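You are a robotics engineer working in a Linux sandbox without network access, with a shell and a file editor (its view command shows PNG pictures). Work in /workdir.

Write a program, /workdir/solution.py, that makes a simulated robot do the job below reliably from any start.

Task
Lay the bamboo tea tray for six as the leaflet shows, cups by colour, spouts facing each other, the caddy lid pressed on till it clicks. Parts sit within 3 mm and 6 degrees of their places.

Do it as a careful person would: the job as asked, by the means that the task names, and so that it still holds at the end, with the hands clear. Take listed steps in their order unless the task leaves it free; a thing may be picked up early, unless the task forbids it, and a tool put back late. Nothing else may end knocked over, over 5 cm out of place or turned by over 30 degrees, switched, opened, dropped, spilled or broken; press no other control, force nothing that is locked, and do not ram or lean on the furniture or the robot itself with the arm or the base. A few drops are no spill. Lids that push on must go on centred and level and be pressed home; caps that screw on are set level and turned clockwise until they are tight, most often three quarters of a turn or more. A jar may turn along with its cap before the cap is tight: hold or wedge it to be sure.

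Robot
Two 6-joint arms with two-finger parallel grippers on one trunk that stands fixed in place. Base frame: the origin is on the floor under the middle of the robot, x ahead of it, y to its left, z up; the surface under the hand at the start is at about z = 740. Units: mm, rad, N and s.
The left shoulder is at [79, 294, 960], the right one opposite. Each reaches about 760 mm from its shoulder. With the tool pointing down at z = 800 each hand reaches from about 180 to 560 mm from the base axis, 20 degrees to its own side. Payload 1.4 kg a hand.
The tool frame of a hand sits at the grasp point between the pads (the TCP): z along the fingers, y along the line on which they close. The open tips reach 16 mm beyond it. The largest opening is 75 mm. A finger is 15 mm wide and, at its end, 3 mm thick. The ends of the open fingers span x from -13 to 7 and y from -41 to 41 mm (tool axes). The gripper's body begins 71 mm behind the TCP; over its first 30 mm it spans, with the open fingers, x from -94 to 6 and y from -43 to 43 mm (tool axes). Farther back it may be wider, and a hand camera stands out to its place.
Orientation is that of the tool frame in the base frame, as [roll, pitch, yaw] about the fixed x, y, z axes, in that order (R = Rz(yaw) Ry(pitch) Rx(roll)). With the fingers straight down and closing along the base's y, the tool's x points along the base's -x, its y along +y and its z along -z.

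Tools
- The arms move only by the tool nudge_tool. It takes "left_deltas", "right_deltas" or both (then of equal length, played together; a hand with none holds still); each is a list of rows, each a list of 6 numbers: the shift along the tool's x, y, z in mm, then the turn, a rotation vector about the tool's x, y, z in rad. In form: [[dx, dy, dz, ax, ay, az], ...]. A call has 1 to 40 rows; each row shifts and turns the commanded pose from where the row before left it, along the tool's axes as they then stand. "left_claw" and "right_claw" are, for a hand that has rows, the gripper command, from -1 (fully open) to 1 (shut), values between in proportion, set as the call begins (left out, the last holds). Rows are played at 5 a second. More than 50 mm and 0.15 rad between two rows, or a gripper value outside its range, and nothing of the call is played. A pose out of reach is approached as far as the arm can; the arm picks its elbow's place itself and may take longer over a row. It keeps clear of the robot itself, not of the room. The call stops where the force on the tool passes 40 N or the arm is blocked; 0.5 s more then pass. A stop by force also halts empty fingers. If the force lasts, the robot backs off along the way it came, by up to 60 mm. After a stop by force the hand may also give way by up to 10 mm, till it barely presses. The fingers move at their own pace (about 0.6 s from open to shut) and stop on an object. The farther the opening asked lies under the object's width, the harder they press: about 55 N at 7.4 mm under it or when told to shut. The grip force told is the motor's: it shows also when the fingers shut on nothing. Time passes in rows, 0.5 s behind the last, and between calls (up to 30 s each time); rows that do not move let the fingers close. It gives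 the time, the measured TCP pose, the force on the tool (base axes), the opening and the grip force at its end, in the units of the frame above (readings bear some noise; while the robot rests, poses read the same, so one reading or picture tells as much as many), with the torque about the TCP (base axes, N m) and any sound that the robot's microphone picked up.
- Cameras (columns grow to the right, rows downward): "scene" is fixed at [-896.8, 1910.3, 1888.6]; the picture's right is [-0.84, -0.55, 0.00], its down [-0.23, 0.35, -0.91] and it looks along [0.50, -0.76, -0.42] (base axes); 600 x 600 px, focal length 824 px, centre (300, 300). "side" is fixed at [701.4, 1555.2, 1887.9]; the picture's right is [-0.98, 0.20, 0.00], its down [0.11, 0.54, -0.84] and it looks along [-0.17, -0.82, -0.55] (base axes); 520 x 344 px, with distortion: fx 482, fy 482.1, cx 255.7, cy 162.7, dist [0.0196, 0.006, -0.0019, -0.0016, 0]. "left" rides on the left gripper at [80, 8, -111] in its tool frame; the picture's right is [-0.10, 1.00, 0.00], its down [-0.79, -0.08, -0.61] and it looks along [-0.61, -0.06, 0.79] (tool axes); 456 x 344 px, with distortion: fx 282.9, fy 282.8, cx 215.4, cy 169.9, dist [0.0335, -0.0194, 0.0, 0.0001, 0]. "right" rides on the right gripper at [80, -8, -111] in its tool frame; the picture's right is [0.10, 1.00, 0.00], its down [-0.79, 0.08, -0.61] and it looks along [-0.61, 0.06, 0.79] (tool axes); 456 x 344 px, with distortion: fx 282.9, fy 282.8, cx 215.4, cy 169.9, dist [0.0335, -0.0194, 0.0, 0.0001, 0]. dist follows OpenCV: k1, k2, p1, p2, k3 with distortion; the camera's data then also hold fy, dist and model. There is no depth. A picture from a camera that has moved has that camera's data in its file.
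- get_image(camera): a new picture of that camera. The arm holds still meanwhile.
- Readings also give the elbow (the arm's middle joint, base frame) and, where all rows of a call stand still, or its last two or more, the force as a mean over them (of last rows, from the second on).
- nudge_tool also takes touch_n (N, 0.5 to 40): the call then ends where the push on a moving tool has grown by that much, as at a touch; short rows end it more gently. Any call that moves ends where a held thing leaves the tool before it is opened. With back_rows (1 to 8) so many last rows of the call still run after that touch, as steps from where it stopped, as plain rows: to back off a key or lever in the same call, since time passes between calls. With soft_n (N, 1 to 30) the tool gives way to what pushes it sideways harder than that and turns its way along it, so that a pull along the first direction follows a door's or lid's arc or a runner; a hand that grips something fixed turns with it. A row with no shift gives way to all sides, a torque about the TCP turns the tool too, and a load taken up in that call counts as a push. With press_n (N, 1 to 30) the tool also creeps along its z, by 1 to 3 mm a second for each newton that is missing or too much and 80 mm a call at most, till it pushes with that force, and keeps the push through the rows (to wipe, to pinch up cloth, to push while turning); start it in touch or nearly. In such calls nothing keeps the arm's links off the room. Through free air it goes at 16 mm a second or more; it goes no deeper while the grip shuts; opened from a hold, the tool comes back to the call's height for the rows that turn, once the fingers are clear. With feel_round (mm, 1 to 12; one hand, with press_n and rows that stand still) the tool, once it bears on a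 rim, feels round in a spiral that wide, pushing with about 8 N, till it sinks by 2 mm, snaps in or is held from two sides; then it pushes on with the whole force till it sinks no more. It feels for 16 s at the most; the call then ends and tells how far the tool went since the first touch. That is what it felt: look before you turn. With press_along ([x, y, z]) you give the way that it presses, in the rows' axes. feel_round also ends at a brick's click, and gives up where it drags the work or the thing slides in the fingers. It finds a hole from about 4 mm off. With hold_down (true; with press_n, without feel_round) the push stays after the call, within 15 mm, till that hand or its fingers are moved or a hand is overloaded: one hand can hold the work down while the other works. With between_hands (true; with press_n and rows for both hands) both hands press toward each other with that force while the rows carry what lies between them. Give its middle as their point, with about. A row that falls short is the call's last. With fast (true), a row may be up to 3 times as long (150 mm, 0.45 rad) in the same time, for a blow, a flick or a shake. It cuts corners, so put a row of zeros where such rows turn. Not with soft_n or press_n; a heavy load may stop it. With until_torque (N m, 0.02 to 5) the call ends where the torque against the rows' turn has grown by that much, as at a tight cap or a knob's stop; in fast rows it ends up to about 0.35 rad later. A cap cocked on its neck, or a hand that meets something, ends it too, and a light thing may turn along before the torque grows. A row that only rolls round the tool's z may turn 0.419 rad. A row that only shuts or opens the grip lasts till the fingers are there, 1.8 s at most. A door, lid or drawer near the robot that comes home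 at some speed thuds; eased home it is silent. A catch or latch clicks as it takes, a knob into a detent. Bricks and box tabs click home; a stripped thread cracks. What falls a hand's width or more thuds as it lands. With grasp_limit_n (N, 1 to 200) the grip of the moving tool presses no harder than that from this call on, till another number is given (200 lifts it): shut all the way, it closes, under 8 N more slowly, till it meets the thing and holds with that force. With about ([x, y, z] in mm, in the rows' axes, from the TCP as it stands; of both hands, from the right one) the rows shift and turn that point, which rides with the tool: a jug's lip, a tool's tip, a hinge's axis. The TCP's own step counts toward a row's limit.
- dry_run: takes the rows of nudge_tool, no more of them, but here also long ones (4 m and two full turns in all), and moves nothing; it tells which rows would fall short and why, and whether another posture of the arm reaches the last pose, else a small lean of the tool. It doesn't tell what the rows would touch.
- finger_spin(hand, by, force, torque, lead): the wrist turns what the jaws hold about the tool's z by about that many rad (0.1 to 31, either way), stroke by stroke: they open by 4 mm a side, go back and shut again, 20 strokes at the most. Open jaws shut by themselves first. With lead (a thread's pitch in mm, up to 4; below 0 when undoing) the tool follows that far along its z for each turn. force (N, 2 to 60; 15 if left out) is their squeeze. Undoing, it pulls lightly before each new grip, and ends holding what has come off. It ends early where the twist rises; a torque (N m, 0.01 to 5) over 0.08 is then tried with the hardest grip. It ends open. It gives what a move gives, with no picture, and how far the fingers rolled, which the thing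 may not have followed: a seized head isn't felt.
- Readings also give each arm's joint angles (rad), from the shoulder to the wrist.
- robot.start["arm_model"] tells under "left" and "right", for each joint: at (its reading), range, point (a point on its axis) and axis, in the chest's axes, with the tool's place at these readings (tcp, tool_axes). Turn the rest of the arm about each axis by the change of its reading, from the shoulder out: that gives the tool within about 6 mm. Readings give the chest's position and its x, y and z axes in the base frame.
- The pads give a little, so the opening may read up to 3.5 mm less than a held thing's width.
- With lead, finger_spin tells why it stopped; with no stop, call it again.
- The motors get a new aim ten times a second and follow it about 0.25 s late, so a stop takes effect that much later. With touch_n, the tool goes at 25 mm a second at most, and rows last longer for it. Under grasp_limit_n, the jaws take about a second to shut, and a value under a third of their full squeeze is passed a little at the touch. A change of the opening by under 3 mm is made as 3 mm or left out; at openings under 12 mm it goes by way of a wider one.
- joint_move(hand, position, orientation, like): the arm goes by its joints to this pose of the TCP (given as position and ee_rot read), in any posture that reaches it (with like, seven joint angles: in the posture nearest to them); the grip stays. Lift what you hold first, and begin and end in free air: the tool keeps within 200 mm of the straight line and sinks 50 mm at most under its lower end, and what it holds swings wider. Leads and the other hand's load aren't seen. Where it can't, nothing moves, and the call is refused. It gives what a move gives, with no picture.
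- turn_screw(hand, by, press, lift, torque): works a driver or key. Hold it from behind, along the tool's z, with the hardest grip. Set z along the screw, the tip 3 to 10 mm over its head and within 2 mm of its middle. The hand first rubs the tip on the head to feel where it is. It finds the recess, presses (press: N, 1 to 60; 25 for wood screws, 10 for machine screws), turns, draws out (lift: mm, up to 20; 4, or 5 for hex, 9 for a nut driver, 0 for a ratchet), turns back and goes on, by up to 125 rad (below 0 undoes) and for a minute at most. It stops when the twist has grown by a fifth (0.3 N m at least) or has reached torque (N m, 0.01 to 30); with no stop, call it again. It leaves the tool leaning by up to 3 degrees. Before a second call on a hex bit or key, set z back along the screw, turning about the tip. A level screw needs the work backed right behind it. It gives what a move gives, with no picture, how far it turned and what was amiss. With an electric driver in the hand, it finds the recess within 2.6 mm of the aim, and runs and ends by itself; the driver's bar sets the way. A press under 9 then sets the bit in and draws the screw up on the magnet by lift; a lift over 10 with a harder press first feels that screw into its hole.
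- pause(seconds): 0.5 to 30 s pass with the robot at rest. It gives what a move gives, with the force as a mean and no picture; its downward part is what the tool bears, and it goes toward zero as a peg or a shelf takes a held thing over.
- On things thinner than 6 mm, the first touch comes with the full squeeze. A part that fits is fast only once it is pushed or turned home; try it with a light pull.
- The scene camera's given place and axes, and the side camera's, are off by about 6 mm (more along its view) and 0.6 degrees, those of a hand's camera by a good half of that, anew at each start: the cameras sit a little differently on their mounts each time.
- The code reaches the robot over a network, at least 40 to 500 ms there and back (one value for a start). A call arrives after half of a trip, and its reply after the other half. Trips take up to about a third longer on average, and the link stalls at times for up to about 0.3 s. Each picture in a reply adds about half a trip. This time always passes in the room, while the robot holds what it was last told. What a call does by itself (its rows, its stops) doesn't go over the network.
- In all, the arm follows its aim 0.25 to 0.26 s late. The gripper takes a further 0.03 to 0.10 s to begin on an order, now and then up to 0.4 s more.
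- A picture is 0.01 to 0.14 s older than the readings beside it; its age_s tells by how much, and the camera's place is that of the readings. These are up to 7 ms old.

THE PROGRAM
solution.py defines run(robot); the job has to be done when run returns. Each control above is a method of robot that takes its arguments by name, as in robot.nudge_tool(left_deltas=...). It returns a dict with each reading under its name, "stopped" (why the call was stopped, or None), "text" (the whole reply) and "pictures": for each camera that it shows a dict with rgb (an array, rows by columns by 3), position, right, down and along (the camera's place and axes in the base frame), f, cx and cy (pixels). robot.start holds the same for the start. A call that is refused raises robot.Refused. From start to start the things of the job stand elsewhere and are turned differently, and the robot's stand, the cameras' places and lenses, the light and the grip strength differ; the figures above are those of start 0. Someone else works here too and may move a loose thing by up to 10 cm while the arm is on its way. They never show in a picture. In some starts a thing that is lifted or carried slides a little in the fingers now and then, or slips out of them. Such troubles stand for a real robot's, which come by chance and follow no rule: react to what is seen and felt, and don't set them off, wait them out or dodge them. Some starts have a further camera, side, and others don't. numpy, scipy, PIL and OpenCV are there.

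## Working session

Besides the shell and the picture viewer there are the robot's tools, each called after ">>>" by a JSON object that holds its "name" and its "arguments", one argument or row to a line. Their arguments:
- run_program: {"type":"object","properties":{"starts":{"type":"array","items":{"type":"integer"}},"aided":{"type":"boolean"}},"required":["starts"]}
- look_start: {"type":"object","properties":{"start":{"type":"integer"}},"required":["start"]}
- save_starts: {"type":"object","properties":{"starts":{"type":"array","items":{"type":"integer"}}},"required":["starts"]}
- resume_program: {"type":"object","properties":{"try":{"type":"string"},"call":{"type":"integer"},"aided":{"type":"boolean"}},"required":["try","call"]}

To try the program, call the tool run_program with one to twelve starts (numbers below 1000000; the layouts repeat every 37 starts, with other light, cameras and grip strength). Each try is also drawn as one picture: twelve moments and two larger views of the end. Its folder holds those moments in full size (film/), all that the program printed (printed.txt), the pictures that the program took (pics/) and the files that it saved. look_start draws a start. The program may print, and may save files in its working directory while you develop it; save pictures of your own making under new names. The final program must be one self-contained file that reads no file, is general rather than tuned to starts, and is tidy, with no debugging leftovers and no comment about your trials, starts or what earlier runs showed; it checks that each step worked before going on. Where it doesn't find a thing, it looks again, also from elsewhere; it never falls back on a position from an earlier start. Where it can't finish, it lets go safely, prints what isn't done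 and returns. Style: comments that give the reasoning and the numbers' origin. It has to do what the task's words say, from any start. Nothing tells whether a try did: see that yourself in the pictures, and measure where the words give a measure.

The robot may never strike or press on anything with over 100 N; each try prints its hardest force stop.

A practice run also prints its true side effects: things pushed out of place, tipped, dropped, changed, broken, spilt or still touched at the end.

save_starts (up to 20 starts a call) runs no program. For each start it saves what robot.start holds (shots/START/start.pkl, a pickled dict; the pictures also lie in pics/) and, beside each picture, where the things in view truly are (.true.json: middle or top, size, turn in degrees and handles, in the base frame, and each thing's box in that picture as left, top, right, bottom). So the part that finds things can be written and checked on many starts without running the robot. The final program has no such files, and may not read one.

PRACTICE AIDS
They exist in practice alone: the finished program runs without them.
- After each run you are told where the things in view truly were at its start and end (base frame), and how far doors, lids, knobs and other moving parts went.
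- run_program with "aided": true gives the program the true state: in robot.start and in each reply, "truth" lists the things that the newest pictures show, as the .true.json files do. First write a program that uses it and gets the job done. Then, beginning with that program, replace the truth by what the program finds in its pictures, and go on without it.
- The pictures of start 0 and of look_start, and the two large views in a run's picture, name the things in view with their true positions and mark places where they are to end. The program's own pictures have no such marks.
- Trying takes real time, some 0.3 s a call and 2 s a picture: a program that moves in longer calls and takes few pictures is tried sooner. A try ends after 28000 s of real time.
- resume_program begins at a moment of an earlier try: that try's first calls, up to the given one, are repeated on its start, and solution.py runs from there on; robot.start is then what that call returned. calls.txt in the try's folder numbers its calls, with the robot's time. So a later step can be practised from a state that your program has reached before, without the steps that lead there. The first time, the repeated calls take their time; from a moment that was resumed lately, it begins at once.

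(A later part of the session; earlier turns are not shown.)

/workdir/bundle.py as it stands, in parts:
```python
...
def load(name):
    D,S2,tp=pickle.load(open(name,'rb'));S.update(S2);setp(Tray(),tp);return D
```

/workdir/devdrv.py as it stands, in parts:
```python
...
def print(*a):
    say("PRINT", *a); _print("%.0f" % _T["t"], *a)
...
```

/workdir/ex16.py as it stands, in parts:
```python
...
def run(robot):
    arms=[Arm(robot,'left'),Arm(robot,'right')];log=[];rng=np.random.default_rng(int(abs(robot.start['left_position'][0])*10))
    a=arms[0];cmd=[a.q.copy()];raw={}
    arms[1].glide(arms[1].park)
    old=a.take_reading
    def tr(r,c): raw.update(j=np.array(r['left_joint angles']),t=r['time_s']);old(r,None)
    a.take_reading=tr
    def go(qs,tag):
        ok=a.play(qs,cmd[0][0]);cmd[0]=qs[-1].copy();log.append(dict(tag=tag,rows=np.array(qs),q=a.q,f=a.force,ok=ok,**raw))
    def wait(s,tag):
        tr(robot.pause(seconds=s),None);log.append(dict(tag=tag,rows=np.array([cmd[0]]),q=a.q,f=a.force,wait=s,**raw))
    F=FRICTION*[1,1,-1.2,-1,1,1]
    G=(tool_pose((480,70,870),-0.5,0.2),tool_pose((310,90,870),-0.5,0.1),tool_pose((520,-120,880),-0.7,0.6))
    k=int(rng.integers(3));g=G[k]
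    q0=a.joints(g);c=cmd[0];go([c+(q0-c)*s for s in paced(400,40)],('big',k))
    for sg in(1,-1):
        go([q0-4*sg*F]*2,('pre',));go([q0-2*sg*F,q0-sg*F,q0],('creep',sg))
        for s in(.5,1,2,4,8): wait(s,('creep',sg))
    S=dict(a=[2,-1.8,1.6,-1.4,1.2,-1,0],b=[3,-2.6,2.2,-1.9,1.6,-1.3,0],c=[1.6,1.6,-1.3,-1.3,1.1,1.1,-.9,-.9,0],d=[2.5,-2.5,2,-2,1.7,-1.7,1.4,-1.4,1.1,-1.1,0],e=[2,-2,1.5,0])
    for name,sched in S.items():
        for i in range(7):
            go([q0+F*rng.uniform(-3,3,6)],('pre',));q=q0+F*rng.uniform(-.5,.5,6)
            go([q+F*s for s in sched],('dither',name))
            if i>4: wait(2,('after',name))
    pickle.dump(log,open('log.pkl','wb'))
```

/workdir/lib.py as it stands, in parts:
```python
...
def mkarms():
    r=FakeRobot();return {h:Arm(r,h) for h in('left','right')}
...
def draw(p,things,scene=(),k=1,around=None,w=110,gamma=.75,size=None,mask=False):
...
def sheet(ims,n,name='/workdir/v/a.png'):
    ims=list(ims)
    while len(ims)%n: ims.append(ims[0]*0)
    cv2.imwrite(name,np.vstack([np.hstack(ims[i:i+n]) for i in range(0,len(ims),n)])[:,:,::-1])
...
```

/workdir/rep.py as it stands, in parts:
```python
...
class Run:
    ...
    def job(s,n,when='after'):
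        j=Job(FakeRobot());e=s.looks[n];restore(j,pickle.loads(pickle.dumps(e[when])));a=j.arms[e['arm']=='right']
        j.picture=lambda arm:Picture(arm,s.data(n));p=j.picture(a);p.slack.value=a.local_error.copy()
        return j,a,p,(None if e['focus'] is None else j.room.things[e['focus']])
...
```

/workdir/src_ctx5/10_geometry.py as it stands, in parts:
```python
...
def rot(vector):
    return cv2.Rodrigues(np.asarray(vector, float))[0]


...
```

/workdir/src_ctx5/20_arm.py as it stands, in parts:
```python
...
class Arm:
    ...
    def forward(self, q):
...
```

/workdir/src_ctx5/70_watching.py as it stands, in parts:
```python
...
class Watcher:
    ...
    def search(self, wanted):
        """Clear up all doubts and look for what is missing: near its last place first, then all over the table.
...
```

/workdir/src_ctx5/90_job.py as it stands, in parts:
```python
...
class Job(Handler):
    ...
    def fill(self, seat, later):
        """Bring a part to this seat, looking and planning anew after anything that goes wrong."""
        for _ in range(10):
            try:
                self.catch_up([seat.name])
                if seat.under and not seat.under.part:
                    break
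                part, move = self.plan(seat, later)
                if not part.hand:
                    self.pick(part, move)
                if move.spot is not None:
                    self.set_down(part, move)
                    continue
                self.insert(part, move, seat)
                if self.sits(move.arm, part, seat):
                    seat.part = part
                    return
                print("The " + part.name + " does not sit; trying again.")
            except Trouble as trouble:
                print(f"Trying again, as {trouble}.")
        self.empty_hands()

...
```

>>> {"name": "run_program", "arguments": {
  "starts": [0,2,3,5]
}}

```text
start 0: the program crashed; ended at 3 s after 1 calls; force stops 0; side effects: none; picture: runs/016_start0/film.png
truly, at the start (base frame, mm): bamboo tea tray middle [410.0, -7.0, 759.0], turned -93.0 degrees; cup stand middle [296.0, 208.0, 748.0], turned 172.0 degrees; green tea cup middle [410.0, -292.0, 758.0], turned 169.0 degrees; cup stand middle [292.0, -222.0, 748.0], turned -31.0 degrees; white tea cup middle [395.0, 297.0, 758.0], turned -95.0 degrees; cup stand middle [409.0, 195.0, 748.0], turned -91.0 degrees; blue tea cup middle [500.0, -293.0, 758.0], turned -90.0 degrees; cup stand middle [397.0, -211.0, 748.0], turned -91.0 degrees; blue tea cup middle [465.0, 278.0, 758.0], turned -85.0 degrees; cup stand middle [491.0, 198.0, 748.0], turned -86.0 degrees; green tea cup middle [328.0, -315.0, 758.0], turned 147.0 degrees; cup stand middle [490.0, -218.0, 748.0], turned -94.0 degrees; white tea cup middle [287.0, 294.0, 758.0], turned -109.0 degrees; clay teapot middle [425.0, 388.0, 771.0], turned 16.0 degrees; tea infuser middle [308.0, 416.0, 762.0], turned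 -95.0 degrees; teapot lid middle [581.0, 226.0, 755.0], turned -87.0 degrees
truly, at the end (base frame, mm): bamboo tea tray middle [410.0, -7.0, 759.0], turned -93.0 degrees; cup stand middle [296.0, 208.0, 748.0], turned 172.0 degrees; green tea cup middle [410.0, -292.0, 758.0], turned 169.0 degrees; cup stand middle [292.0, -222.0, 748.0], turned -31.0 degrees; white tea cup middle [395.0, 297.0, 758.0], turned -95.0 degrees; cup stand middle [409.0, 195.0, 748.0], turned -91.0 degrees; blue tea cup middle [500.0, -293.0, 758.0], turned -90.0 degrees; cup stand middle [397.0, -211.0, 748.0], turned -91.0 degrees; blue tea cup middle [465.0, 278.0, 758.0], turned -85.0 degrees; cup stand middle [491.0, 198.0, 748.0], turned -86.0 degrees; green tea cup middle [328.0, -315.0, 758.0], turned 147.0 degrees; cup stand middle [490.0, -218.0, 748.0], turned -94.0 degrees; white tea cup middle [287.0, 294.0, 758.0], turned -109.0 degrees; clay teapot middle [425.0, 388.0, 771.0], turned 16.0 degrees; tea infuser middle [308.0, 416.0, 762.0], turned -95.0 degrees; teapot lid middle [581.0, 226.0, 755.0], turned -87.0 degrees
Traceback (most recent call last):
  File "solution.py", line 643, in run
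    q0=a.joints(g);c=cmd[0];go([c+(q0-c)*s for s in paced(400,40)],('big',k))
                            ~~^^^^^^^^^^^^^^^^^^^^^^^^^^^^^^^^^^^^^^^^^^^^^^^
  File "solution.py", line 637, in go
    ok=a.play(qs,cmd[0][0]);cmd[0]=qs[-1].copy();log.append(dict(tag=tag,rows=np.array(qs),q=a.q,f=a.force,ok=ok,**raw))
TypeError: Arm.play() takes 2 positional arguments but 3 were given

start 2: the program crashed; ended at 3 s after 1 calls; force stops 0; side effects: none; picture: runs/016_start2/film.png
truly, at the start (base frame, mm): bamboo tea tray middle [452.0, -16.0, 759.0], turned -89.0 degrees; cup stand middle [387.0, 189.0, 748.0], turned -106.0 degrees; green tea cup middle [408.0, -306.0, 758.0], turned -157.0 degrees; cup stand middle [389.0, -222.0, 748.0], turned -65.0 degrees; white tea cup middle [445.0, 297.0, 758.0], turned 36.0 degrees; cup stand middle [689.0, 294.0, 748.0], turned 114.0 degrees; blue tea cup middle [484.0, -326.0, 758.0], turned -90.0 degrees; cup stand middle [569.0, -388.0, 748.0], turned 152.0 degrees; blue tea cup middle [529.0, 415.0, 758.0], turned -50.0 degrees; cup stand middle [490.0, 203.0, 748.0], turned -80.0 degrees; green tea cup middle [286.0, -237.0, 758.0], turned -59.0 degrees; cup stand middle [497.0, -226.0, 748.0], turned -100.0 degrees; white tea cup middle [293.0, 303.0, 758.0], turned -117.0 degrees; clay teapot middle [392.0, 383.0, 771.0], turned 0.0 degrees; tea infuser middle [290.0, 402.0, 762.0], turned -35.0 degrees; teapot lid middle [585.0, 200.0, 755.0], turned 10.0 degrees
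truly, at the end (base frame, mm): bamboo tea tray middle [452.0, -16.0, 759.0], turned -89.0 degrees; cup stand middle [387.0, 189.0, 748.0], turned -106.0 degrees; green tea cup middle [408.0, -306.0, 758.0], turned -157.0 degrees; cup stand middle [389.0, -222.0, 748.0], turned -65.0 degrees; white tea cup middle [445.0, 297.0, 758.0], turned 36.0 degrees; cup stand middle [689.0, 294.0, 748.0], turned 114.0 degrees; blue tea cup middle [484.0, -326.0, 758.0], turned -90.0 degrees; cup stand middle [569.0, -388.0, 748.0], turned 152.0 degrees; blue tea cup middle [529.0, 415.0, 758.0], turned -50.0 degrees; cup stand middle [490.0, 203.0, 748.0], turned -80.0 degrees; green tea cup middle [286.0, -237.0, 758.0], turned -59.0 degrees; cup stand middle [497.0, -226.0, 748.0], turned -100.0 degrees; white tea cup middle [293.0, 303.0, 758.0], turned -117.0 degrees; clay teapot middle [392.0, 383.0, 771.0], turned 0.0 degrees; tea infuser middle [290.0, 402.0, 762.0], turned -35.0 degrees; teapot lid middle [585.0, 200.0, 755.0], turned 10.0 degrees
Traceback (most recent call last):
  File "solution.py", line 643, in run
    q0=a.joints(g);c=cmd[0];go([c+(q0-c)*s for s in paced(400,40)],('big',k))
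                            ~~^^^^^^^^^^^^^^^^^^^^^^^^^^^^^^^^^^^^^^^^^^^^^^^
  File "solution.py", line 637, in go
    ok=a.play(qs,cmd[0][0]);cmd[0]=qs[-1].copy();log.append(dict(tag=tag,rows=np.array(qs),q=a.q,f=a.force,ok=ok,**raw))
TypeError: Arm.play() takes 2 positional arguments but 3 were given

start 3: the program crashed; ended at 2 s after 1 calls; force stops 0; side effects: none; picture: runs/016_start3/film.png
truly, at the start (base frame, mm): bamboo tea tray middle [472.0, 8.0, 759.0], turned -88.0 degrees; cup stand middle [344.0, 219.0, 748.0], turned -95.0 degrees; green tea cup middle [426.0, -327.0, 758.0], turned -84.0 degrees; cup stand middle [326.0, -189.0, 748.0], turned 91.0 degrees; white tea cup middle [436.0, 299.0, 758.0], turned 41.0 degrees; cup stand middle [651.0, 238.0, 748.0], turned 100.0 degrees; blue tea cup middle [504.0, -310.0, 758.0], turned -63.0 degrees; cup stand middle [456.0, -199.0, 748.0], turned -105.0 degrees; blue tea cup middle [603.0, 412.0, 758.0], turned 166.0 degrees; cup stand middle [477.0, 219.0, 748.0], turned -92.0 degrees; green tea cup middle [345.0, -305.0, 758.0], turned -126.0 degrees; cup stand middle [648.0, -351.0, 748.0], turned 24.0 degrees; white tea cup middle [330.0, 307.0, 758.0], turned 32.0 degrees; clay teapot middle [466.0, 394.0, 771.0], turned 15.0 degrees; tea infuser middle [348.0, 391.0, 762.0], turned -83.0 degrees; teapot lid middle [666.0, 138.0, 755.0], turned -76.0 degrees
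truly, at the end (base frame, mm): bamboo tea tray middle [472.0, 8.0, 759.0], turned -88.0 degrees; cup stand middle [344.0, 219.0, 748.0], turned -95.0 degrees; green tea cup middle [426.0, -327.0, 758.0], turned -84.0 degrees; cup stand middle [326.0, -189.0, 748.0], turned 91.0 degrees; white tea cup middle [436.0, 299.0, 758.0], turned 41.0 degrees; cup stand middle [651.0, 238.0, 748.0], turned 100.0 degrees; blue tea cup middle [504.0, -310.0, 758.0], turned -63.0 degrees; cup stand middle [456.0, -199.0, 748.0], turned -105.0 degrees; blue tea cup middle [603.0, 412.0, 758.0], turned 166.0 degrees; cup stand middle [477.0, 219.0, 748.0], turned -92.0 degrees; green tea cup middle [345.0, -305.0, 758.0], turned -126.0 degrees; cup stand middle [648.0, -351.0, 748.0], turned 24.0 degrees; white tea cup middle [330.0, 307.0, 758.0], turned 32.0 degrees; clay teapot middle [466.0, 394.0, 771.0], turned 15.0 degrees; tea infuser middle [348.0, 391.0, 762.0], turned -83.0 degrees; teapot lid middle [666.0, 138.0, 755.0], turned -76.0 degrees
Traceback (most recent call last):
  File "solution.py", line 643, in run
    q0=a.joints(g);c=cmd[0];go([c+(q0-c)*s for s in paced(400,40)],('big',k))
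                            ~~^^^^^^^^^^^^^^^^^^^^^^^^^^^^^^^^^^^^^^^^^^^^^^^
  File "solution.py", line 637, in go
    ok=a.play(qs,cmd[0][0]);cmd[0]=qs[-1].copy();log.append(dict(tag=tag,rows=np.array(qs),q=a.q,f=a.force,ok=ok,**raw))
TypeError: Arm.play() takes 2 positional arguments but 3 were given

start 5: the program crashed; ended at 2 s after 1 calls; force stops 0; side effects: none; picture: runs/016_start5/film.png
truly, at the start (base frame, mm): bamboo tea tray middle [375.0, -105.0, 759.0], turned -90.0 degrees; cup stand middle [275.0, 101.0, 748.0], turned -80.0 degrees; green tea cup middle [360.0, -388.0, 758.0], turned 177.0 degrees; cup stand middle [249.0, -328.0, 748.0], turned -4.0 degrees; white tea cup middle [327.0, 174.0, 758.0], turned -91.0 degrees; cup stand middle [369.0, 99.0, 748.0], turned -94.0 degrees; blue tea cup middle [510.0, -498.0, 758.0], turned 90.0 degrees; cup stand middle [345.0, -313.0, 748.0], turned -90.0 degrees; blue tea cup middle [433.0, 190.0, 758.0], turned -83.0 degrees; cup stand middle [580.0, 260.0, 748.0], turned 3.0 degrees; green tea cup middle [241.0, -419.0, 758.0], turned -58.0 degrees; cup stand middle [433.0, -310.0, 748.0], turned -101.0 degrees; white tea cup middle [229.0, 190.0, 758.0], turned -85.0 degrees; clay teapot middle [357.0, 280.0, 771.0], turned 3.0 degrees; tea infuser middle [234.0, 324.0, 762.0], turned -94.0 degrees; teapot lid middle [500.0, 95.0, 755.0], turned -82.0 degrees
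truly, at the end (base frame, mm): bamboo tea tray middle [375.0, -105.0, 759.0], turned -90.0 degrees; cup stand middle [275.0, 101.0, 748.0], turned -80.0 degrees; green tea cup middle [360.0, -388.0, 758.0], turned 177.0 degrees; cup stand middle [249.0, -328.0, 748.0], turned -4.0 degrees; white tea cup middle [327.0, 174.0, 758.0], turned -91.0 degrees; cup stand middle [369.0, 99.0, 748.0], turned -94.0 degrees; blue tea cup middle [510.0, -498.0, 758.0], turned 90.0 degrees; cup stand middle [345.0, -313.0, 748.0], turned -90.0 degrees; blue tea cup middle [433.0, 190.0, 758.0], turned -83.0 degrees; cup stand middle [580.0, 260.0, 748.0], turned 3.0 degrees; green tea cup middle [241.0, -419.0, 758.0], turned -58.0 degrees; cup stand middle [433.0, -310.0, 748.0], turned -101.0 degrees; white tea cup middle [229.0, 190.0, 758.0], turned -85.0 degrees; clay teapot middle [357.0, 280.0, 771.0], turned 3.0 degrees; tea infuser middle [234.0, 324.0, 762.0], turned -94.0 degrees; teapot lid middle [500.0, 95.0, 755.0], turned -82.0 degrees
Traceback (most recent call last):
  File "solution.py", line 643, in run
    q0=a.joints(g);c=cmd[0];go([c+(q0-c)*s for s in paced(400,40)],('big',k))
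                            ~~^^^^^^^^^^^^^^^^^^^^^^^^^^^^^^^^^^^^^^^^^^^^^^^
  File "solution.py", line 637, in go
    ok=a.play(qs,cmd[0][0]);cmd[0]=qs[-1].copy();log.append(dict(tag=tag,rows=np.array(qs),q=a.q,f=a.force,ok=ok,**raw))
TypeError: Arm.play() takes 2 positional arguments but 3 were given
```

```bash
cd /workdir && sed -i 's/ok=a.play(qs,cmd\[0\]\[0\])/ok=a.play(qs)/' ex16.py && python3 - <<'E'
import pickle,numpy as np
for s in range(8):
    p=pickle.load(open(f'/workdir/shots/{s}/start.pkl','rb'))['left_position'];print(s,p,int(p[0]//4)%3)
E
```

```text
0 [342.7, 197.4, 961.8] 1
1 [260.3, 78.8, 1005.0] 2
2 [249.5, 482.0, 1006.7] 2
3 [340.2, 200.7, 962.1] 1
4 [294.8, 151.6, 1005.3] 1
5 [269.6, 54.3, 962.3] 1
6 [285.7, 422.8, 960.3] 2
7 [305.0, 132.5, 962.0] 1
```

```bash
cd /workdir && sed -i "s/k=int(rng.integers(3));/k={342:0,249:1,340:2}[int(robot.start['left_position'][0])];/" ex16.py && cat src/10*.py src/20*.py src/30*.py src/35*.py ex16.py > solution.py && python3 - <<'E'
# offline smoke test with a stub robot
import pickle,numpy as np,runpy,os
os.chdir('/tmp')
class R:
    class Refused(Exception):pass
    start=pickle.load(open('/workdir/shots/0/start.pkl','rb'))
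    def nudge_tool(s,**k): return dict(s.start,stopped=None)
    def pause(s,**k): return dict(s.start,stopped=None)
runpy.run_path('/workdir/solution.py')['run'](R());print('ok')
E
```

```text
ok
```

>>> {"name": "run_program", "arguments": {
  "starts": [0,2,3]
}}

```text
start 0: the program ran to its end; ended at 188 s after 96 calls; force stops 0; side effects: none; picture: runs/017_start0/film.png
truly, at the start (base frame, mm): bamboo tea tray middle [410.0, -7.0, 759.0], turned -93.0 degrees; cup stand middle [296.0, 208.0, 748.0], turned 172.0 degrees; green tea cup middle [410.0, -292.0, 758.0], turned 169.0 degrees; cup stand middle [292.0, -222.0, 748.0], turned -31.0 degrees; white tea cup middle [395.0, 297.0, 758.0], turned -95.0 degrees; cup stand middle [409.0, 195.0, 748.0], turned -91.0 degrees; blue tea cup middle [500.0, -293.0, 758.0], turned -90.0 degrees; cup stand middle [397.0, -211.0, 748.0], turned -91.0 degrees; blue tea cup middle [465.0, 278.0, 758.0], turned -85.0 degrees; cup stand middle [491.0, 198.0, 748.0], turned -86.0 degrees; green tea cup middle [328.0, -315.0, 758.0], turned 147.0 degrees; cup stand middle [490.0, -218.0, 748.0], turned -94.0 degrees; white tea cup middle [287.0, 294.0, 758.0], turned -109.0 degrees; clay teapot middle [425.0, 388.0, 771.0], turned 16.0 degrees; tea infuser middle [308.0, 416.0, 762.0], turned -95.0 degrees; teapot lid middle [581.0, 226.0, 755.0], turned -87.0 degrees
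truly, at the end (base frame, mm): bamboo tea tray middle [410.0, -7.0, 759.0], turned -93.0 degrees; cup stand middle [296.0, 208.0, 748.0], turned 172.0 degrees; green tea cup middle [410.0, -292.0, 758.0], turned 169.0 degrees; cup stand middle [292.0, -222.0, 748.0], turned -31.0 degrees; white tea cup middle [395.0, 297.0, 758.0], turned -95.0 degrees; cup stand middle [409.0, 195.0, 748.0], turned -91.0 degrees; blue tea cup middle [500.0, -293.0, 758.0], turned -90.0 degrees; cup stand middle [397.0, -211.0, 748.0], turned -91.0 degrees; blue tea cup middle [465.0, 278.0, 758.0], turned -85.0 degrees; cup stand middle [491.0, 198.0, 748.0], turned -86.0 degrees; green tea cup middle [328.0, -315.0, 758.0], turned 147.0 degrees; cup stand middle [490.0, -218.0, 748.0], turned -94.0 degrees; white tea cup middle [287.0, 294.0, 758.0], turned -109.0 degrees; clay teapot middle [425.0, 388.0, 771.0], turned 16.0 degrees; tea infuser middle [308.0, 416.0, 762.0], turned -95.0 degrees; teapot lid middle [581.0, 226.0, 755.0], turned -87.0 degrees

start 2: the program ran to its end; ended at 205 s after 96 calls; force stops 0; side effects: none; picture: runs/017_start2/film.png
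truly, at the start (base frame, mm): bamboo tea tray middle [452.0, -16.0, 759.0], turned -89.0 degrees; cup stand middle [387.0, 189.0, 748.0], turned -106.0 degrees; green tea cup middle [408.0, -306.0, 758.0], turned -157.0 degrees; cup stand middle [389.0, -222.0, 748.0], turned -65.0 degrees; white tea cup middle [445.0, 297.0, 758.0], turned 36.0 degrees; cup stand middle [689.0, 294.0, 748.0], turned 114.0 degrees; blue tea cup middle [484.0, -326.0, 758.0], turned -90.0 degrees; cup stand middle [569.0, -388.0, 748.0], turned 152.0 degrees; blue tea cup middle [529.0, 415.0, 758.0], turned -50.0 degrees; cup stand middle [490.0, 203.0, 748.0], turned -80.0 degrees; green tea cup middle [286.0, -237.0, 758.0], turned -59.0 degrees; cup stand middle [497.0, -226.0, 748.0], turned -100.0 degrees; white tea cup middle [293.0, 303.0, 758.0], turned -117.0 degrees; clay teapot middle [392.0, 383.0, 771.0], turned 0.0 degrees; tea infuser middle [290.0, 402.0, 762.0], turned -35.0 degrees; teapot lid middle [585.0, 200.0, 755.0], turned 10.0 degrees
truly, at the end (base frame, mm): bamboo tea tray middle [452.0, -16.0, 759.0], turned -89.0 degrees; cup stand middle [387.0, 189.0, 748.0], turned -106.0 degrees; green tea cup middle [408.0, -306.0, 758.0], turned -157.0 degrees; cup stand middle [389.0, -222.0, 748.0], turned -65.0 degrees; white tea cup middle [445.0, 297.0, 758.0], turned 36.0 degrees; cup stand middle [689.0, 294.0, 748.0], turned 114.0 degrees; blue tea cup middle [484.0, -326.0, 758.0], turned -90.0 degrees; cup stand middle [569.0, -388.0, 748.0], turned 152.0 degrees; blue tea cup middle [529.0, 415.0, 758.0], turned -50.0 degrees; cup stand middle [490.0, 203.0, 748.0], turned -80.0 degrees; green tea cup middle [286.0, -237.0, 758.0], turned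 -59.0 degrees; cup stand middle [497.0, -226.0, 748.0], turned -100.0 degrees; white tea cup middle [293.0, 303.0, 758.0], turned -117.0 degrees; clay teapot middle [392.0, 383.0, 771.0], turned 0.0 degrees; tea infuser middle [290.0, 402.0, 762.0], turned -35.0 degrees; teapot lid middle [585.0, 200.0, 755.0], turned 10.0 degrees

start 3: the program ran to its end; ended at 193 s after 96 calls; force stops 0; side effects: none; picture: runs/017_start3/film.png
truly, at the start (base frame, mm): bamboo tea tray middle [472.0, 8.0, 759.0], turned -88.0 degrees; cup stand middle [344.0, 219.0, 748.0], turned -95.0 degrees; green tea cup middle [426.0, -327.0, 758.0], turned -84.0 degrees; cup stand middle [326.0, -189.0, 748.0], turned 91.0 degrees; white tea cup middle [436.0, 299.0, 758.0], turned 41.0 degrees; cup stand middle [651.0, 238.0, 748.0], turned 100.0 degrees; blue tea cup middle [504.0, -310.0, 758.0], turned -63.0 degrees; cup stand middle [456.0, -199.0, 748.0], turned -105.0 degrees; blue tea cup middle [603.0, 412.0, 758.0], turned 166.0 degrees; cup stand middle [477.0, 219.0, 748.0], turned -92.0 degrees; green tea cup middle [345.0, -305.0, 758.0], turned -126.0 degrees; cup stand middle [648.0, -351.0, 748.0], turned 24.0 degrees; white tea cup middle [330.0, 307.0, 758.0], turned 32.0 degrees; clay teapot middle [466.0, 394.0, 771.0], turned 15.0 degrees; tea infuser middle [348.0, 391.0, 762.0], turned -83.0 degrees; teapot lid middle [666.0, 138.0, 755.0], turned -76.0 degrees
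truly, at the end (base frame, mm): bamboo tea tray middle [472.0, 8.0, 759.0], turned -88.0 degrees; cup stand middle [344.0, 219.0, 748.0], turned -95.0 degrees; green tea cup middle [426.0, -327.0, 758.0], turned -84.0 degrees; cup stand middle [326.0, -189.0, 748.0], turned 91.0 degrees; white tea cup middle [436.0, 299.0, 758.0], turned 41.0 degrees; cup stand middle [651.0, 238.0, 748.0], turned 100.0 degrees; blue tea cup middle [504.0, -310.0, 758.0], turned -63.0 degrees; cup stand middle [456.0, -199.0, 748.0], turned -105.0 degrees; blue tea cup middle [603.0, 412.0, 758.0], turned 166.0 degrees; cup stand middle [477.0, 219.0, 748.0], turned -92.0 degrees; green tea cup middle [345.0, -305.0, 758.0], turned -126.0 degrees; cup stand middle [648.0, -351.0, 748.0], turned 24.0 degrees; white tea cup middle [330.0, 307.0, 758.0], turned 32.0 degrees; clay teapot middle [466.0, 394.0, 771.0], turned 15.0 degrees; tea infuser middle [348.0, 391.0, 762.0], turned -83.0 degrees; teapot lid middle [666.0, 138.0, 755.0], turned -76.0 degrees
```

```bash
cd /workdir && cat > z1.py <<'E'
from lib import *
np.set_printoptions(precision=1,suppress=True)
a=mkarms()['left']
for s in(0,2,3):
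    L=pickle.load(open(f'runs/017_start{s}/log.pkl','rb'));print('start',s,L[0]['tag'],L[0]['q']*100)
    for l in L:
        if l['tag'][0]=='creep': print('  ',l['tag'][1],l.get('wait',0),'%.1f'%l['t'],1000*(l['q']-l['rows'][-1]))
    for n in 'abcde':
        E=np.array([1000*(l['q']-l['rows'][-1]) for l in L if l['tag']==('dither',n)])
        C=np.array([(a.forward(l['q'])-a.forward(l['rows'][-1]))[:3,3]@rot([0,0,l['q'][0]]) for l in L if l['tag']==('dither',n)])
        A=np.array([1000*(l['q']-l['rows'][-1]) for l in L if l['tag']==('after',n)])
        print(' ',n,'mean',E.mean(0),'sd',E.std(0),'cart sd',np.round(C.std(0),2).tolist(),'after',(A-E[-2:]).mean(0))
E
python3 z1.py
```

```text
start 0 ('big', 0) [-49.9  86.5 100.  107.7   0.4  -1. ]
   1 0 8.0 [ -3.8 -14.7   8.7   4.   -6.7  -4.1]
   1 0.5 9.3 [ -3.1 -15.6  12.3   1.3  -6.9  -3.4]
   1 1 11.0 [ -3.  -15.2  11.4   1.7  -6.9  -3.3]
   1 2 13.7 [ -3.1 -15.6  13.    0.6  -6.9  -3.4]
   1 4 18.4 [ -2.9 -14.6  11.3   1.3  -6.9  -3.2]
   1 8 27.2 [ -2.4 -13.4   9.9   1.5  -7.   -2.8]
   -1 0 29.8 [  1.7  23.  -13.1  -4.9  10.1   2.2]
   -1 0.5 31.0 [  1.4  20.5 -10.2  -4.3   7.8   3.9]
   -1 1 32.8 [  1.4  20.5 -10.2  -4.3   7.8   3.9]
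   -1 2 35.5 [  1.1  20.3 -10.1  -4.1   7.9   3.6]
   -1 4 40.2 [ 0.7 19.5 -9.5 -4.   7.9  3.2]
   -1 8 49.0 [  0.8  19.8 -11.4  -2.5   7.9   3.3]
  a mean [ 0.   4.8  4.  -1.8 -0.8 -3. ] sd [1.3 2.1 5.  4.9 1.2 1.5] cart sd [0.46, 0.75, 1.37] after [-0.1 -0.9  1.7 -1.2  0.  -0. ]
  b mean [-0.9  7.7 -2.8  2.6 -1.4 -4.3] sd [1.3 4.4 7.7 5.5 1.5 1.6] cart sd [0.82, 0.64, 1.08] after [ 0.1 -1.3  1.6 -1.3 -0.   0.1]
  c mean [-0.2  5.9 -1.3  5.8  0.8 -3. ] sd [1.2 3.9 7.3 3.4 1.8 2.3] cart sd [1.47, 0.55, 2.47] after [ 0.3 -0.6  0.1 -0.5 -0.   0.3]
  d mean [ 0.4  6.4 -9.   9.4 -0.9 -4.3] sd [0.5 3.2 5.9 4.4 1.  2.1] cart sd [0.58, 0.36, 0.95] after [ 0.4  0.3 -0.8  0.5 -0.1  0.4]
  e mean [ 0.1  9.3 -8.2  5.1  1.1 -1.4] sd [1.3 4.3 5.8 4.8 0.8 1. ] cart sd [0.69, 0.63, 2.57] after [ 0.1 -0.  -1.4  0.4 -0.   0.1]
start 2 ('big', 1) [-67.2  34.8 181.6  87.    0.8 -17.1]
   1 0 8.4 [-2.8 -4.6  0.6 17.6 -8.6 -7.4]
   1 0.5 9.9 [-3.  -5.8  2.1 15.4 -8.2 -7.6]
   1 1 11.8 [-3.  -5.5  1.2 16.  -8.2 -7.6]
   1 2 14.7 [-2.9 -4.7  0.1 16.3 -8.2 -7.5]
   1 4 19.6 [-2.5 -7.5  1.7 15.1 -9.8 -7.1]
   1 8 28.4 [-3.2 -5.4 -2.  17.2 -7.8 -7.8]
   -1 0 31.4 [  1.   14.4 -14.5  -1.6   7.5   5.6]
   -1 0.5 32.8 [  0.8  14.2 -14.1  -1.8   7.5   5.4]
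   -1 1 34.6 [  0.6  13.9 -13.7  -1.9   7.5   5.2]
   -1 2 37.5 [  0.5  13.1 -12.7  -2.2   7.5   5.1]
   -1 4 42.4 [  1.   11.8 -10.4  -3.1   7.5   5.6]
   -1 8 51.2 [  1.1  12.1 -10.6  -1.4   6.1   5.7]
  a mean [-0.   5.8 -0.2  0.7  0.6 -1. ] sd [1.1 2.1 2.4 1.7 1.8 2.7] cart sd [0.91, 0.48, 0.64] after [ 0.2 -0.  -0.4  0.4  0.1 -0.8]
  b mean [ 0.1  2.4  2.  -0.1 -0.3 -1. ] sd [1.6 3.7 5.7 4.6 0.7 3.7] cart sd [1.14, 0.59, 0.8] after [ 0.2  0.8 -1.   1.2 -0.2  0.2]
  c mean [-0.7  1.5  0.8  2.1  1.9 -1.5] sd [1.9 3.3 4.6 3.8 2.4 2.8] cart sd [0.9, 0.56, 0.94] after [-0.3 -0.1 -0.4  0.4  0.  -0.3]
  d mean [-2.7  2.8  0.8  0.9 -0.3 -1.7] sd [1.4 2.8 4.2 2.5 0.7 2.6] cart sd [0.83, 0.52, 0.37] after [ 0.2  0.3 -0.8  0.4 -0.5  0.2]
  e mean [-2.7  5.5  1.5 -2.5  1.5  1.7] sd [0.7 5.8 4.1 3.  1.4 1.8] cart sd [1.17, 0.24, 1.34] after [-0.  -0.2  0.2 -0.4  0.5  0.5]
start 3 ('big', 2) [-74.  130.4  24.  102.7   2.2  -4.5]
   1 0 7.9 [-2.3 -7.4  0.  10.1 -7.2 -8.1]
   1 0.5 9.2 [-1.8 -5.3  0.  10.  -7.6 -7.7]
   1 1 10.9 [-1.5 -5.1  0.   9.8 -7.8 -7.5]
   1 2 13.6 [ -1.2 -17.7  26.8  -4.4  -7.9  -7.3]
   1 4 18.4 [-0.9 -4.1  0.  10.7 -8.2 -7.1]
   1 8 27.1 [ -0.4 -25.3  45.1 -13.2  -7.9  -7.5]
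   -1 0 29.6 [  2.5 -37.6 111.2 -53.5   3.6   2.9]
   -1 0.5 30.9 [  1.  -37.2  96.1 -50.7   4.3   2.8]
   -1 1 32.6 [  0.8 -36.6  94.4 -49.7   4.4   2.6]
   -1 2 35.4 [  0.6 -31.9  84.1 -44.    4.5   2.5]
   -1 4 40.2 [  0.4 -37.8  95.6 -50.7   4.1   3.1]
   -1 8 48.9 [  0.1 -26.7  71.1 -37.3   4.3   2.9]
  a mean [  0.1 -29.2  75.5 -31.4   0.3  -0.7] sd [ 0.8 28.2 51.9 31.8  1.   2. ] cart sd [2.85, 0.51, 7.83] after [ -1.  -18.3  27.8 -18.5   0.9  -0.5]
  b mean [  0.3 -45.3  99.5 -49.9  -1.4  -1.8] sd [ 1.1 22.9 50.1 26.4  1.5  1. ] cart sd [1.93, 0.6, 7.39] after [  0.1 -11.6  23.5 -12.9   0.    0.1]
  c mean [  1.2 -31.9  73.2 -41.2  -0.7   0.4] sd [ 1.5 23.2 35.6 20.5  2.3  2.6] cart sd [1.78, 0.59, 6.17] after [ 0.8 -3.9 17.9 -5.  -0.2 -0.4]
  d mean [  1.1 -45.6  92.4 -43.9  -2.   -2.4] sd [ 1.3 22.1 52.2 27.6  1.7  0.6] cart sd [1.43, 0.65, 5.46] after [ -1.6   5.8 -14.    6.7  -0.2   0.4]
  e mean [ -0.1 -29.5  58.  -28.3   0.6  -0.6] sd [ 1.2 34.  60.8 40.2  1.9  1.1] cart sd [2.0, 0.47, 4.58] after [ -0.9   0.8  21.9 -11.2   0.    0.6]
```

```bash
cd /workdir && cat > z2.py <<'E'
from rep import *
r=Run(sys.argv[1]);ims=[]
for n in map(int,sys.argv[2:]):
    j,a,p,f=r.job(n);t=a.holds or f
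    for th in([],j.room.things):
        im=draw(p,th,j.room.things,around=t,w=170,size=330);cv2.putText(im,str(n),(4,14),0,.5,(255,255,0),1);ims.append(im)
sheet(ims,4)
E
rm -f v/a.png; python3 z2.py 015_start0 282 284 286 288 290 294
```

```text
(no output)
```

View /workdir/v/a.png

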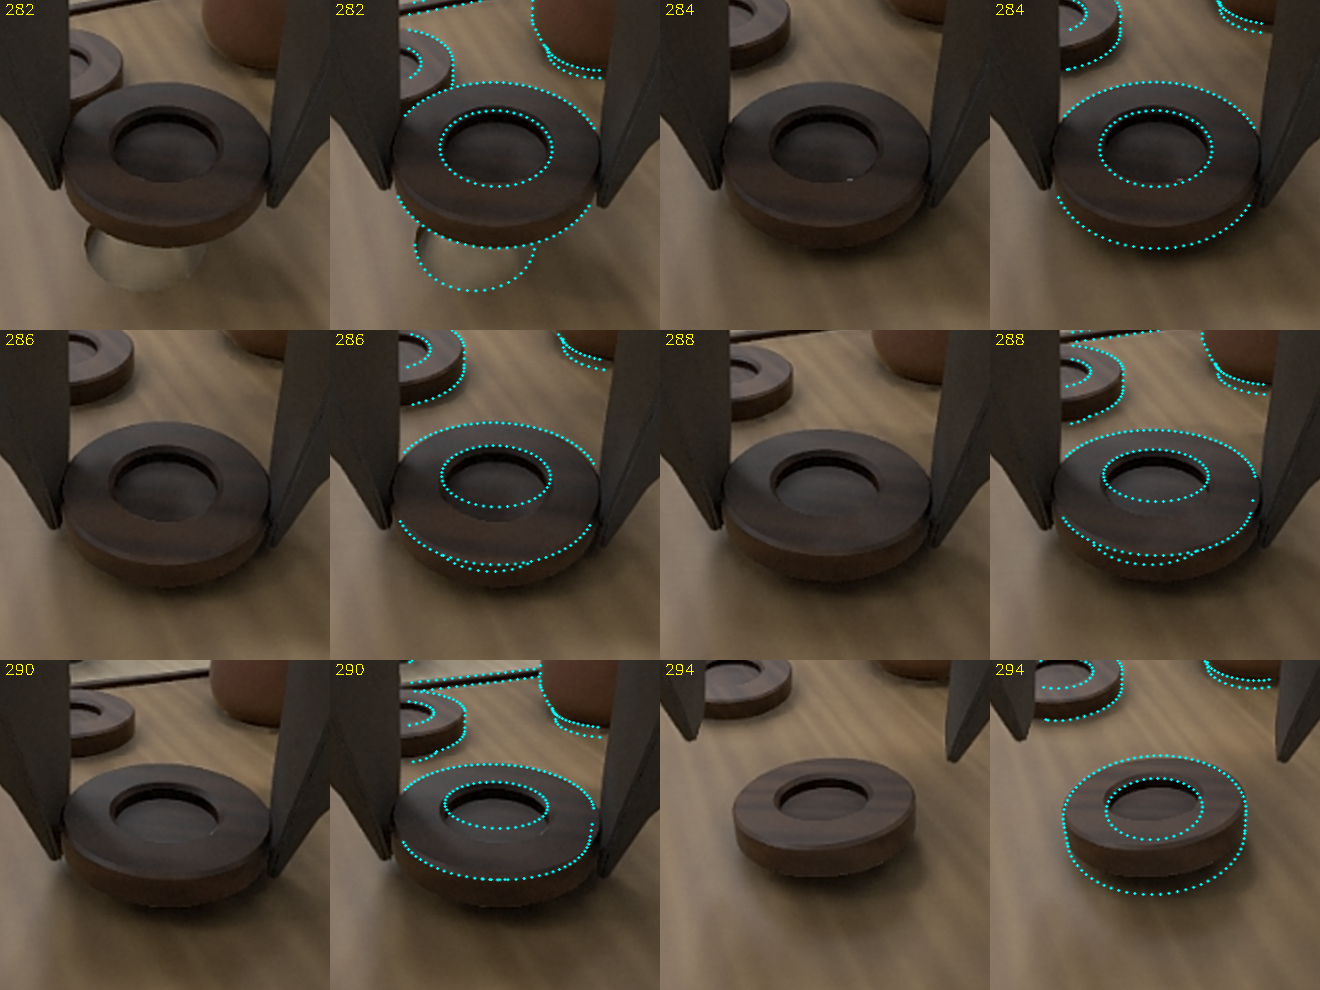

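```bash
cd /workdir && for s in 1 7; do grep -n -B5 -A14 "slipped" runs/015_start$s/dev.txt | grep -v "move.*err" | cut -c1-200; done | head -90
```

```text
83- 163.2 #89   grip 0 -> 14.0 force [-0.2  0.5  1.6]
85- 167.7 #91   REPLY stopped in row 7 (left hand): the held thing left the tool; the commanded pose is now the measured one []
87- 168.5 #92   grip 0 -> 0.0 force [-0.5 -0.3  0. ]
88: 168.5 #92 PRINT Trying again, as the teapot lid slipped out of the fingers.
89- 168.5 #92 SEARCH ['teapot lid'] [] {'teapot lid': 1}
91- 169.9 #94   look tool[-0.3 -0.   0. ] tray 131/190 
92- 169.9 #94 SEARCHED {}
93- 169.9 #94 PLAN teapot lid [472.6 119.1 740. ] left cost 0.7 tilt 0.20 
95- 173.6 #96   look tool[-1.5  0.9 -0.6] focus[-0.5 -0.7 -0.1] sup 43/64 tray 62/80 
99- 179.0 #100   grip 0 -> 14.2 force [ 0.9 -0.7  2.9]
102- 183.3 #103   look tool[-0.5 -0.3 -0.3] held[ 0.6  0.2 -1.1][-0.5 -0.8  0.1] sup 59/66 | over seat(rad,tan,z)[ 1.2 -3.6 41.3] lean 0.5 tray 150/197 
--
693- 946.9 #557   grip 0 -> 53.8 force [1.6 0.2 1.8]
694- 949.4 #558   REPLY stopped in row 7 (left hand): the held thing left the tool; the commanded pose is now the measured one []
696- 950.2 #559   grip 0 -> 13.8 force [ 1.1  0.4 -0.2]
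697: 950.2 #559 PRINT Trying again, as the stand slipped out of the fingers.
698- 950.2 #559 SEARCH ['stand'] [] {'stand': 1}
700- 953.1 #561   look tool[-0.  -0.5  0.4] tray 0/0 
701- 953.1 #561 SEARCHED {}
702- 953.1 #561 PLAN stand [439.8 178.5 740. ] left cost 0.4 tilt 0.10 
704- 959.6 #563   look tool[-1.   0.9 -1.1] focus[-0.5 -0.2 -0.2] sup 91/116 tray 37/53 
708- 965.0 #567   grip 0 -> 54.2 force [0.5 0.4 1.4]
711- 970.3 #570   look tool[-1.1 -0.1 -0.4] held[-1.8  0.1 -0. ][-0.4 -1.   0.1] sup 72/111 | over seat(rad,tan,z)[ 1.1 -0.5 85.8] lean 0.6 tray 141/204 
--
1025-1366.4 #818   grip 0 -> 54.5 force [-0.2 -0.3  0.6]
1026-1368.4 #819   REPLY stopped in row 7 (right hand): the held thing left the tool; the commanded pose is now the measured one []
1028-1369.1 #820   grip 0 -> 22.5 force [-0.4  0.3 -0.3]
1029:1369.1 #820 PRINT Trying again, as the stand slipped out of the fingers.
1030-1369.1 #820 SEARCH ['stand'] [] {'stand': 1}
1032-1371.4 #822   look tool[-0.7 -0.3  0.2] tray 133/186 
1033-1371.4 #822 SEARCHED {}
1034-1371.4 #822 PLAN stand [356.  -58.9 761.9] right cost 0.4 tilt 0.10 
1036-1374.8 #824   look tool[-1.4 -1.5 -0.6] focus[ 0.  -1.2 -0.1] sup 62/118 tray 51/72 
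1040-1380.4 #828   grip 0 -> 53.5 force [-0.8 -0.4  3.3]
1043-1383.7 #831   look tool[ 0.4  0.8 -0.9] held[-3.5  0.1  2.5][ 2.6  1.3 -0.2] sup 64/113 | over seat(rad,tan,z)[ 4.3 -0.9 82.3] lean 3.1 tray 100/128 
524- 784.9 #438   grip 0 -> 49.0 force [-0.9 -0.2  3.6]
525- 786.7 #439   REPLY stopped in row 6 (left hand): the held thing left the tool; the commanded pose is now the measured one []
527- 787.6 #440   grip 0 -> 17.3 force [-0.2  0.1  0.4]
528: 787.6 #440 PRINT Trying again, as the white cup slipped out of the fingers.
529- 787.6 #440 SEARCH ['white cup'] [] {'white cup': 1}
531- 789.7 #442   look tool[3.1 0.3 1.2] tray 21/25 
532- 789.7 #442 SEARCHED {}
533- 789.7 #442 PLAN white cup [308.9 302.2 740. ] left cost 0.1 tilt 0.10 
535- 794.3 #444   look tool[-3.6  0.1 -1.4] focus[-0. -0.  0.] sup 63/69 tray 12/15 
539- 800.2 #448   grip 0 -> 47.5 force [0.2 0.7 1.6]
542- 806.0 #451   look tool[-0.7 -0.6 -0.4] held[-1.7 -1.  -1.3][ 1.4  0.9 -0.1] sup 50/62 | over seat(rad,tan,z)[ 1.4 -3.6 73.9] lean 2.3 tray 88/95 
```

```bash
cd /workdir && cat > ev.py <<'E'
# ev.py run [skip-regex]: each PRINT with the look before it
import sys,re
L=open(f'/workdir/runs/{sys.argv[1]}/dev.txt').read().split('\n');skip=sys.argv[2] if len(sys.argv)>2 else 'xxxx';last=None
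for i,l in enumerate(L):
    if 'PRINT' in l and not re.search(skip,l):
        prev=[m for m in L[max(0,i-6):i] if re.search('look|REPLY|SITS',m)][-1:]
        msg=l.split('PRINT')[1].replace(' Trying again, as the','').replace('; trying again','')
        if msg==last and not prev: continue
        last=msg
        print(l.split()[1],msg,'<=',re.sub(r' +',' ',prev[0][12:]).replace('over seat(rad,tan,z)','')[:150] if prev else '')
E
for s in 0 1 2 3 4 6 7; do echo "== $s"; python3 ev.py 015_start$s "the stand|The stand|brush|slipped"; done
```

```text
== 0
#115  The teapot lid does not sit. <= SITS teapot lid False [1.7 0.5 0.2] nominal 2.9 lean 1.8 dips 1
#139  pitcher is not where it was. <=  look tool[-1.5 0. -0.3] focus[0. 0. 0.] sup 13/175 tray 4/6 ['pitcher']
#660 re is no free way. <=  look tool[ 2. -1.3 0.3] focus[-0.5 0.2 0.1] sup 96/114 tray 0/0 
#1096  blue cup has swung in the fingers. <=  look tool[-0.1 -1.3 -0.8] held[-1.7 0.4 -0.2][-0.7 0.1 0.1] sup 60/68 | [ 3.5 -4.1 78.7] lean 0.4 tray 62/77 
#1117  The tray is laid. <=  look tool[-0.1 -0.1 0. ] tray 80/96 
== 1
#62  infuser is not where it was. <=  look tool[-2.4 -0.6 -1.7] focus[0. 0. 0.] sup 8/136 tray 12/14 ['infuser']
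#111  The teapot lid does not sit. <= SITS teapot lid False [ 1.9 -1.3 2. ] nominal 0.9 lean 2.6 dips 1
#130  The teapot lid does not sit. <= SITS teapot lid False [-0.9 -1.5 3.4] nominal 1.5 lean 4.7 dips 2
#148  The teapot lid does not sit. <= SITS teapot lid False [ 1.5 -1.1 1.6] nominal 0.5 lean 2.1 dips 1
#165  The teapot lid does not sit. <= SITS teapot lid False [2.5 0. 1.5] nominal 1.4 lean 2.3 dips 1
#183  The teapot lid does not sit. <= SITS teapot lid False [ 2.2 -1.5 1.8] nominal 1.5 lean 2.4 dips 1
#223  green cup is not where it was. <=  look tool[-1.9 1. -0.1] focus[ 3.5 -1.3 0. ] sup 82/109 tray 0/6 ['green cup']
#796  tray is not where it was. <=  look tool[ 0.2 0.2 -0.3] held[ 0. -0. 0.1][-0.3 0.4 0. ] sup 70/113 | [ 0.5 -0. -6.7] lean 0.6 tray 12/43 ['tray']
#892  The tray is laid. <=  look tool[-1.1 -0.8 0.6] tray 65/80 
== 2
#100  The teapot lid does not sit. <= SITS teapot lid False [-1.3 2.9 1. ] nominal 3.0 lean 2.9 dips 2
#105  Trying again, as a finger has met something. <=  look tool[0.1 0.1 0. ] focus[ 0.2 -0.1 -0.2] sup 52/64 tray 138/173 
#155  strainer is not where it was. <=  look tool[ 0.9 0.1 -0.1] focus[0. 0. 0.] sup 41/183 tray 95/110 ['strainer', 'pitcher']
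#207  Trying again, as no pitcher can be found. <=  look tool[0.6 0. 0.4] tray 198/250 
#241  Trying again, as no pitcher can be found. <=  look tool[ 0.6 -0.2 0.6] tray 193/246 
#275  Trying again, as no pitcher can be found. <=  look tool[0.7 0. 0.6] tray 191/246 
#309  Trying again, as no pitcher can be found. <=  look tool[0.2 0.3 0.5] tray 201/251 
#343  Trying again, as no pitcher can be found. <=  look tool[0.4 0.1 0.5] tray 191/243 
#377  Trying again, as no pitcher can be found. <=  look tool[2. 1.1 0.7] tray 189/243 
#392  pitcher is not where it was. <=  look tool[ 0.8 -0. 1.4] focus[0. 0. 0.] sup 31/147 tray 28/33 ['pitcher']
#439  Trying again, as no pitcher can be found. <=  look tool[0.3 0.1 0.7] tray 196/248 
#522  left arm was stopped. <=  REPLY stopped in row 9 (left hand): the arm was blocked (hand on something outside); the commanded pose is now the measured one []
#739  pitcher is not where it was. <=  look tool[ 0.2 -0.7 1.2] focus[-0.1 0.2 -0. ] sup 86/127 tray 0/0 ['pitcher']
#965  tray is not where it was. <=  look tool[-0.4 0.6 -1.1] held[-0.3 0.3 0.5][-0.9 -0.6 -0.3] sup 80/115 | [ 1.4 -0.6 14.7] lean 1.5 tray 20/107 ['tray']
#1251  tray is not where it was. <=  look tool[-0.4 -0.1 -0.8] held[-1.1 -0.1 -1.2][ 0.7 11.8 -0.8] sup 44/85 tray 33/120 ['tray', 'stand', 'stand']
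#1359  pitcher is not where it was. <=  look tool[0. 0. 0.] focus[0. 0. 0.] sup 37/141 tray 0/0 ['pitcher']
#1375  pitcher can't be brought to its seat. <=  look tool[ 0.6 -0.1 0.4] tray 99/137 
#1375  pitcher can't be brought to its seat. <=  look tool[ 0.6 -0.1 0.4] tray 99/137 
#1375  pitcher can't be brought to its seat. <=  look tool[ 0.6 -0.1 0.4] tray 99/137 
#1375  pitcher can't be brought to its seat. <=  look tool[ 0.6 -0.1 0.4] tray 99/137 
#1375  pitcher can't be brought to its seat. <=  look tool[ 0.6 -0.1 0.4] tray 99/137 
#1717  pitcher is not where it was. <=  look tool[ 0.4 0.4 -0.2] focus[0.3 0.2 0.1] sup 94/126 tray 1/2 ['pitcher']
== 3
#100  teapot lid has swung in the fingers. <=  look tool[ 0. 0.6 -0.3] held[-0.3 0.1 1.4][ 0. -1.4 -0. ] sup 56/76 | [-1.3 3.5 29.7] lean 1.4 tray 147/183 
#145  strainer is not where it was. <=  look tool[-3.1 1.1 -1.2] focus[0. 0. 0.] sup 8/123 tray 0/0 ['strainer']
#156  Trying again, as a finger has met something. <=  look tool[ 0.3 1.5 -1.8] focus[ 0.2 -1.4 0.1] sup 98/125 tray 0/0 
#159  right arm was stopped. <=  REPLY stopped in row 14 (right hand): the force on the tool passed its limit at 40 N (the readings are from after the stop); the commanded pose is no
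#176  The strainer does not sit. <= SITS strainer False [-3.5 3.1 -0.6] nominal 4.5 lean 1.1 dips 1
#223  caddy lid has swung in the fingers. <=  look tool[ 0.5 0.4 -0.2] held[-0.9 -0.1 0.7][ 0. 0.9 -0. ] sup 47/62 | [-0.6 -2.5 40.3] lean 0.3 tray 13/16 
#271  left arm was stopped. <=  REPLY stopped in row 10 (left hand): the force on the tool passed its limit at 49 N (the readings are from after the stop); the commanded pose is now
== 4
#102  The teapot lid does not sit. <= SITS teapot lid False [ 2.3 -1.2 0.6] nominal 2.4 lean 2.2 dips 1
#107  Trying again, as a finger has met something. <=  look tool[ 0.3 -0.5 0.7] focus[-0.3 0. 0.4] sup 50/66 tray 141/172 
#124  infuser is not where it was. <=  look tool[ 0.6 -0.6 0.8] held[ 0. -0.1 -0.1][ 0.2 -0.1 -0.1] sup 59/69 | [ 8. -3.2 0.7] lean 1.8 tray 155/198 ['infuser']
#268  left arm was stopped. <=  REPLY stopped in row 9 (left hand): the arm was blocked (hand on something outside); the commanded pose is now the measured one []
#490  tray is not where it was. <=  look tool[1.1 0.2 0.2] held[12.3 1.3 3.5][-0.1 2.3 0.1] sup 46/95 | [ 1.5 -0. -7.5] lean 0.4 tray 21/343 ['tray', 'teapot']
#1139  green cup is not where it was. <=  look tool[-2.7 0.2 -0.4] focus[2.9 1.9 0.1] sup 87/113 tray 0/19 ['green cup']
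#1143  green cup is not where it was. <=  look tool[-2.5 0.4 -0.1] focus[0.3 0.2 0.2] sup 88/115 tray 0/18 ['green cup']
#1232  right arm was stopped. <=  REPLY stopped in row 6 (right hand): the force on the tool passed its limit at 50 N (the readings are from after the stop); the commanded pose is now
#1236  strainer is not where it was. <=  look tool[-1.4 -1.2 -0.6] held[ 0.1 0. -0.1][-0.2 0.2 -0. ] sup 83/112 | [-4.6 -4.6 24.8] lean 0.6 tray 27/39 ['strainer']
#1256  right arm was stopped. <=  REPLY stopped in row 7 (right hand): the force on the tool passed its limit at 48 N (the readings are from after the stop); the commanded pose is now
#1274  green cup is not where it was. <=  look tool[-0.4 -0.5 0.2] held[-0.1 0.2 0.1][-0.3 -0.3 0.1] sup 71/114 | [-0.4 -4.8 21.8] lean 0.9 tray 41/82 ['green cup']
== 6
#208  Trying again, as a finger has met something. <=  look tool[ 0.5 -0.6 -1.9] focus[0. 0.4 0.1] sup 65/83 tray 0/0 
#481  The tray is laid. <=  look tool[ 0.4 -0.3 0. ] tray 54/83 
== 7
#148  Trying again, as a finger has met something. <=  look tool[-0.7 -0.2 -0.7] focus[-0.1 0.1 -0. ] sup 156/187 tray 0/0 
#175  caddy lid has swung in the fingers. <=  look tool[ 0.6 0.3 -0.7] held[-0.4 -0.3 -1.2][ 1.2 1.5 -0.6] sup 52/55 | [-2.7 -4.3 40.9] lean 2.0 tray 33/40 
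#376  tray is not where it was. <=  look tool[-1.2 0. -1.4] focus[4.1 2.1 0.3] sup 86/116 tray 13/89 ['tray', 'stand']
#469  blue cup has swung in the fingers. <=  look tool[-0.5 -0.1 0.9] held[-0.8 0.1 -0.3][-0. 1. 0.] sup 55/71 | [ 0.3 -2.9 79.7] lean 1.0 tray 60/77 
#540  The tray is laid. <=  look tool[-0.5 0. 0.3] tray 66/82 
```

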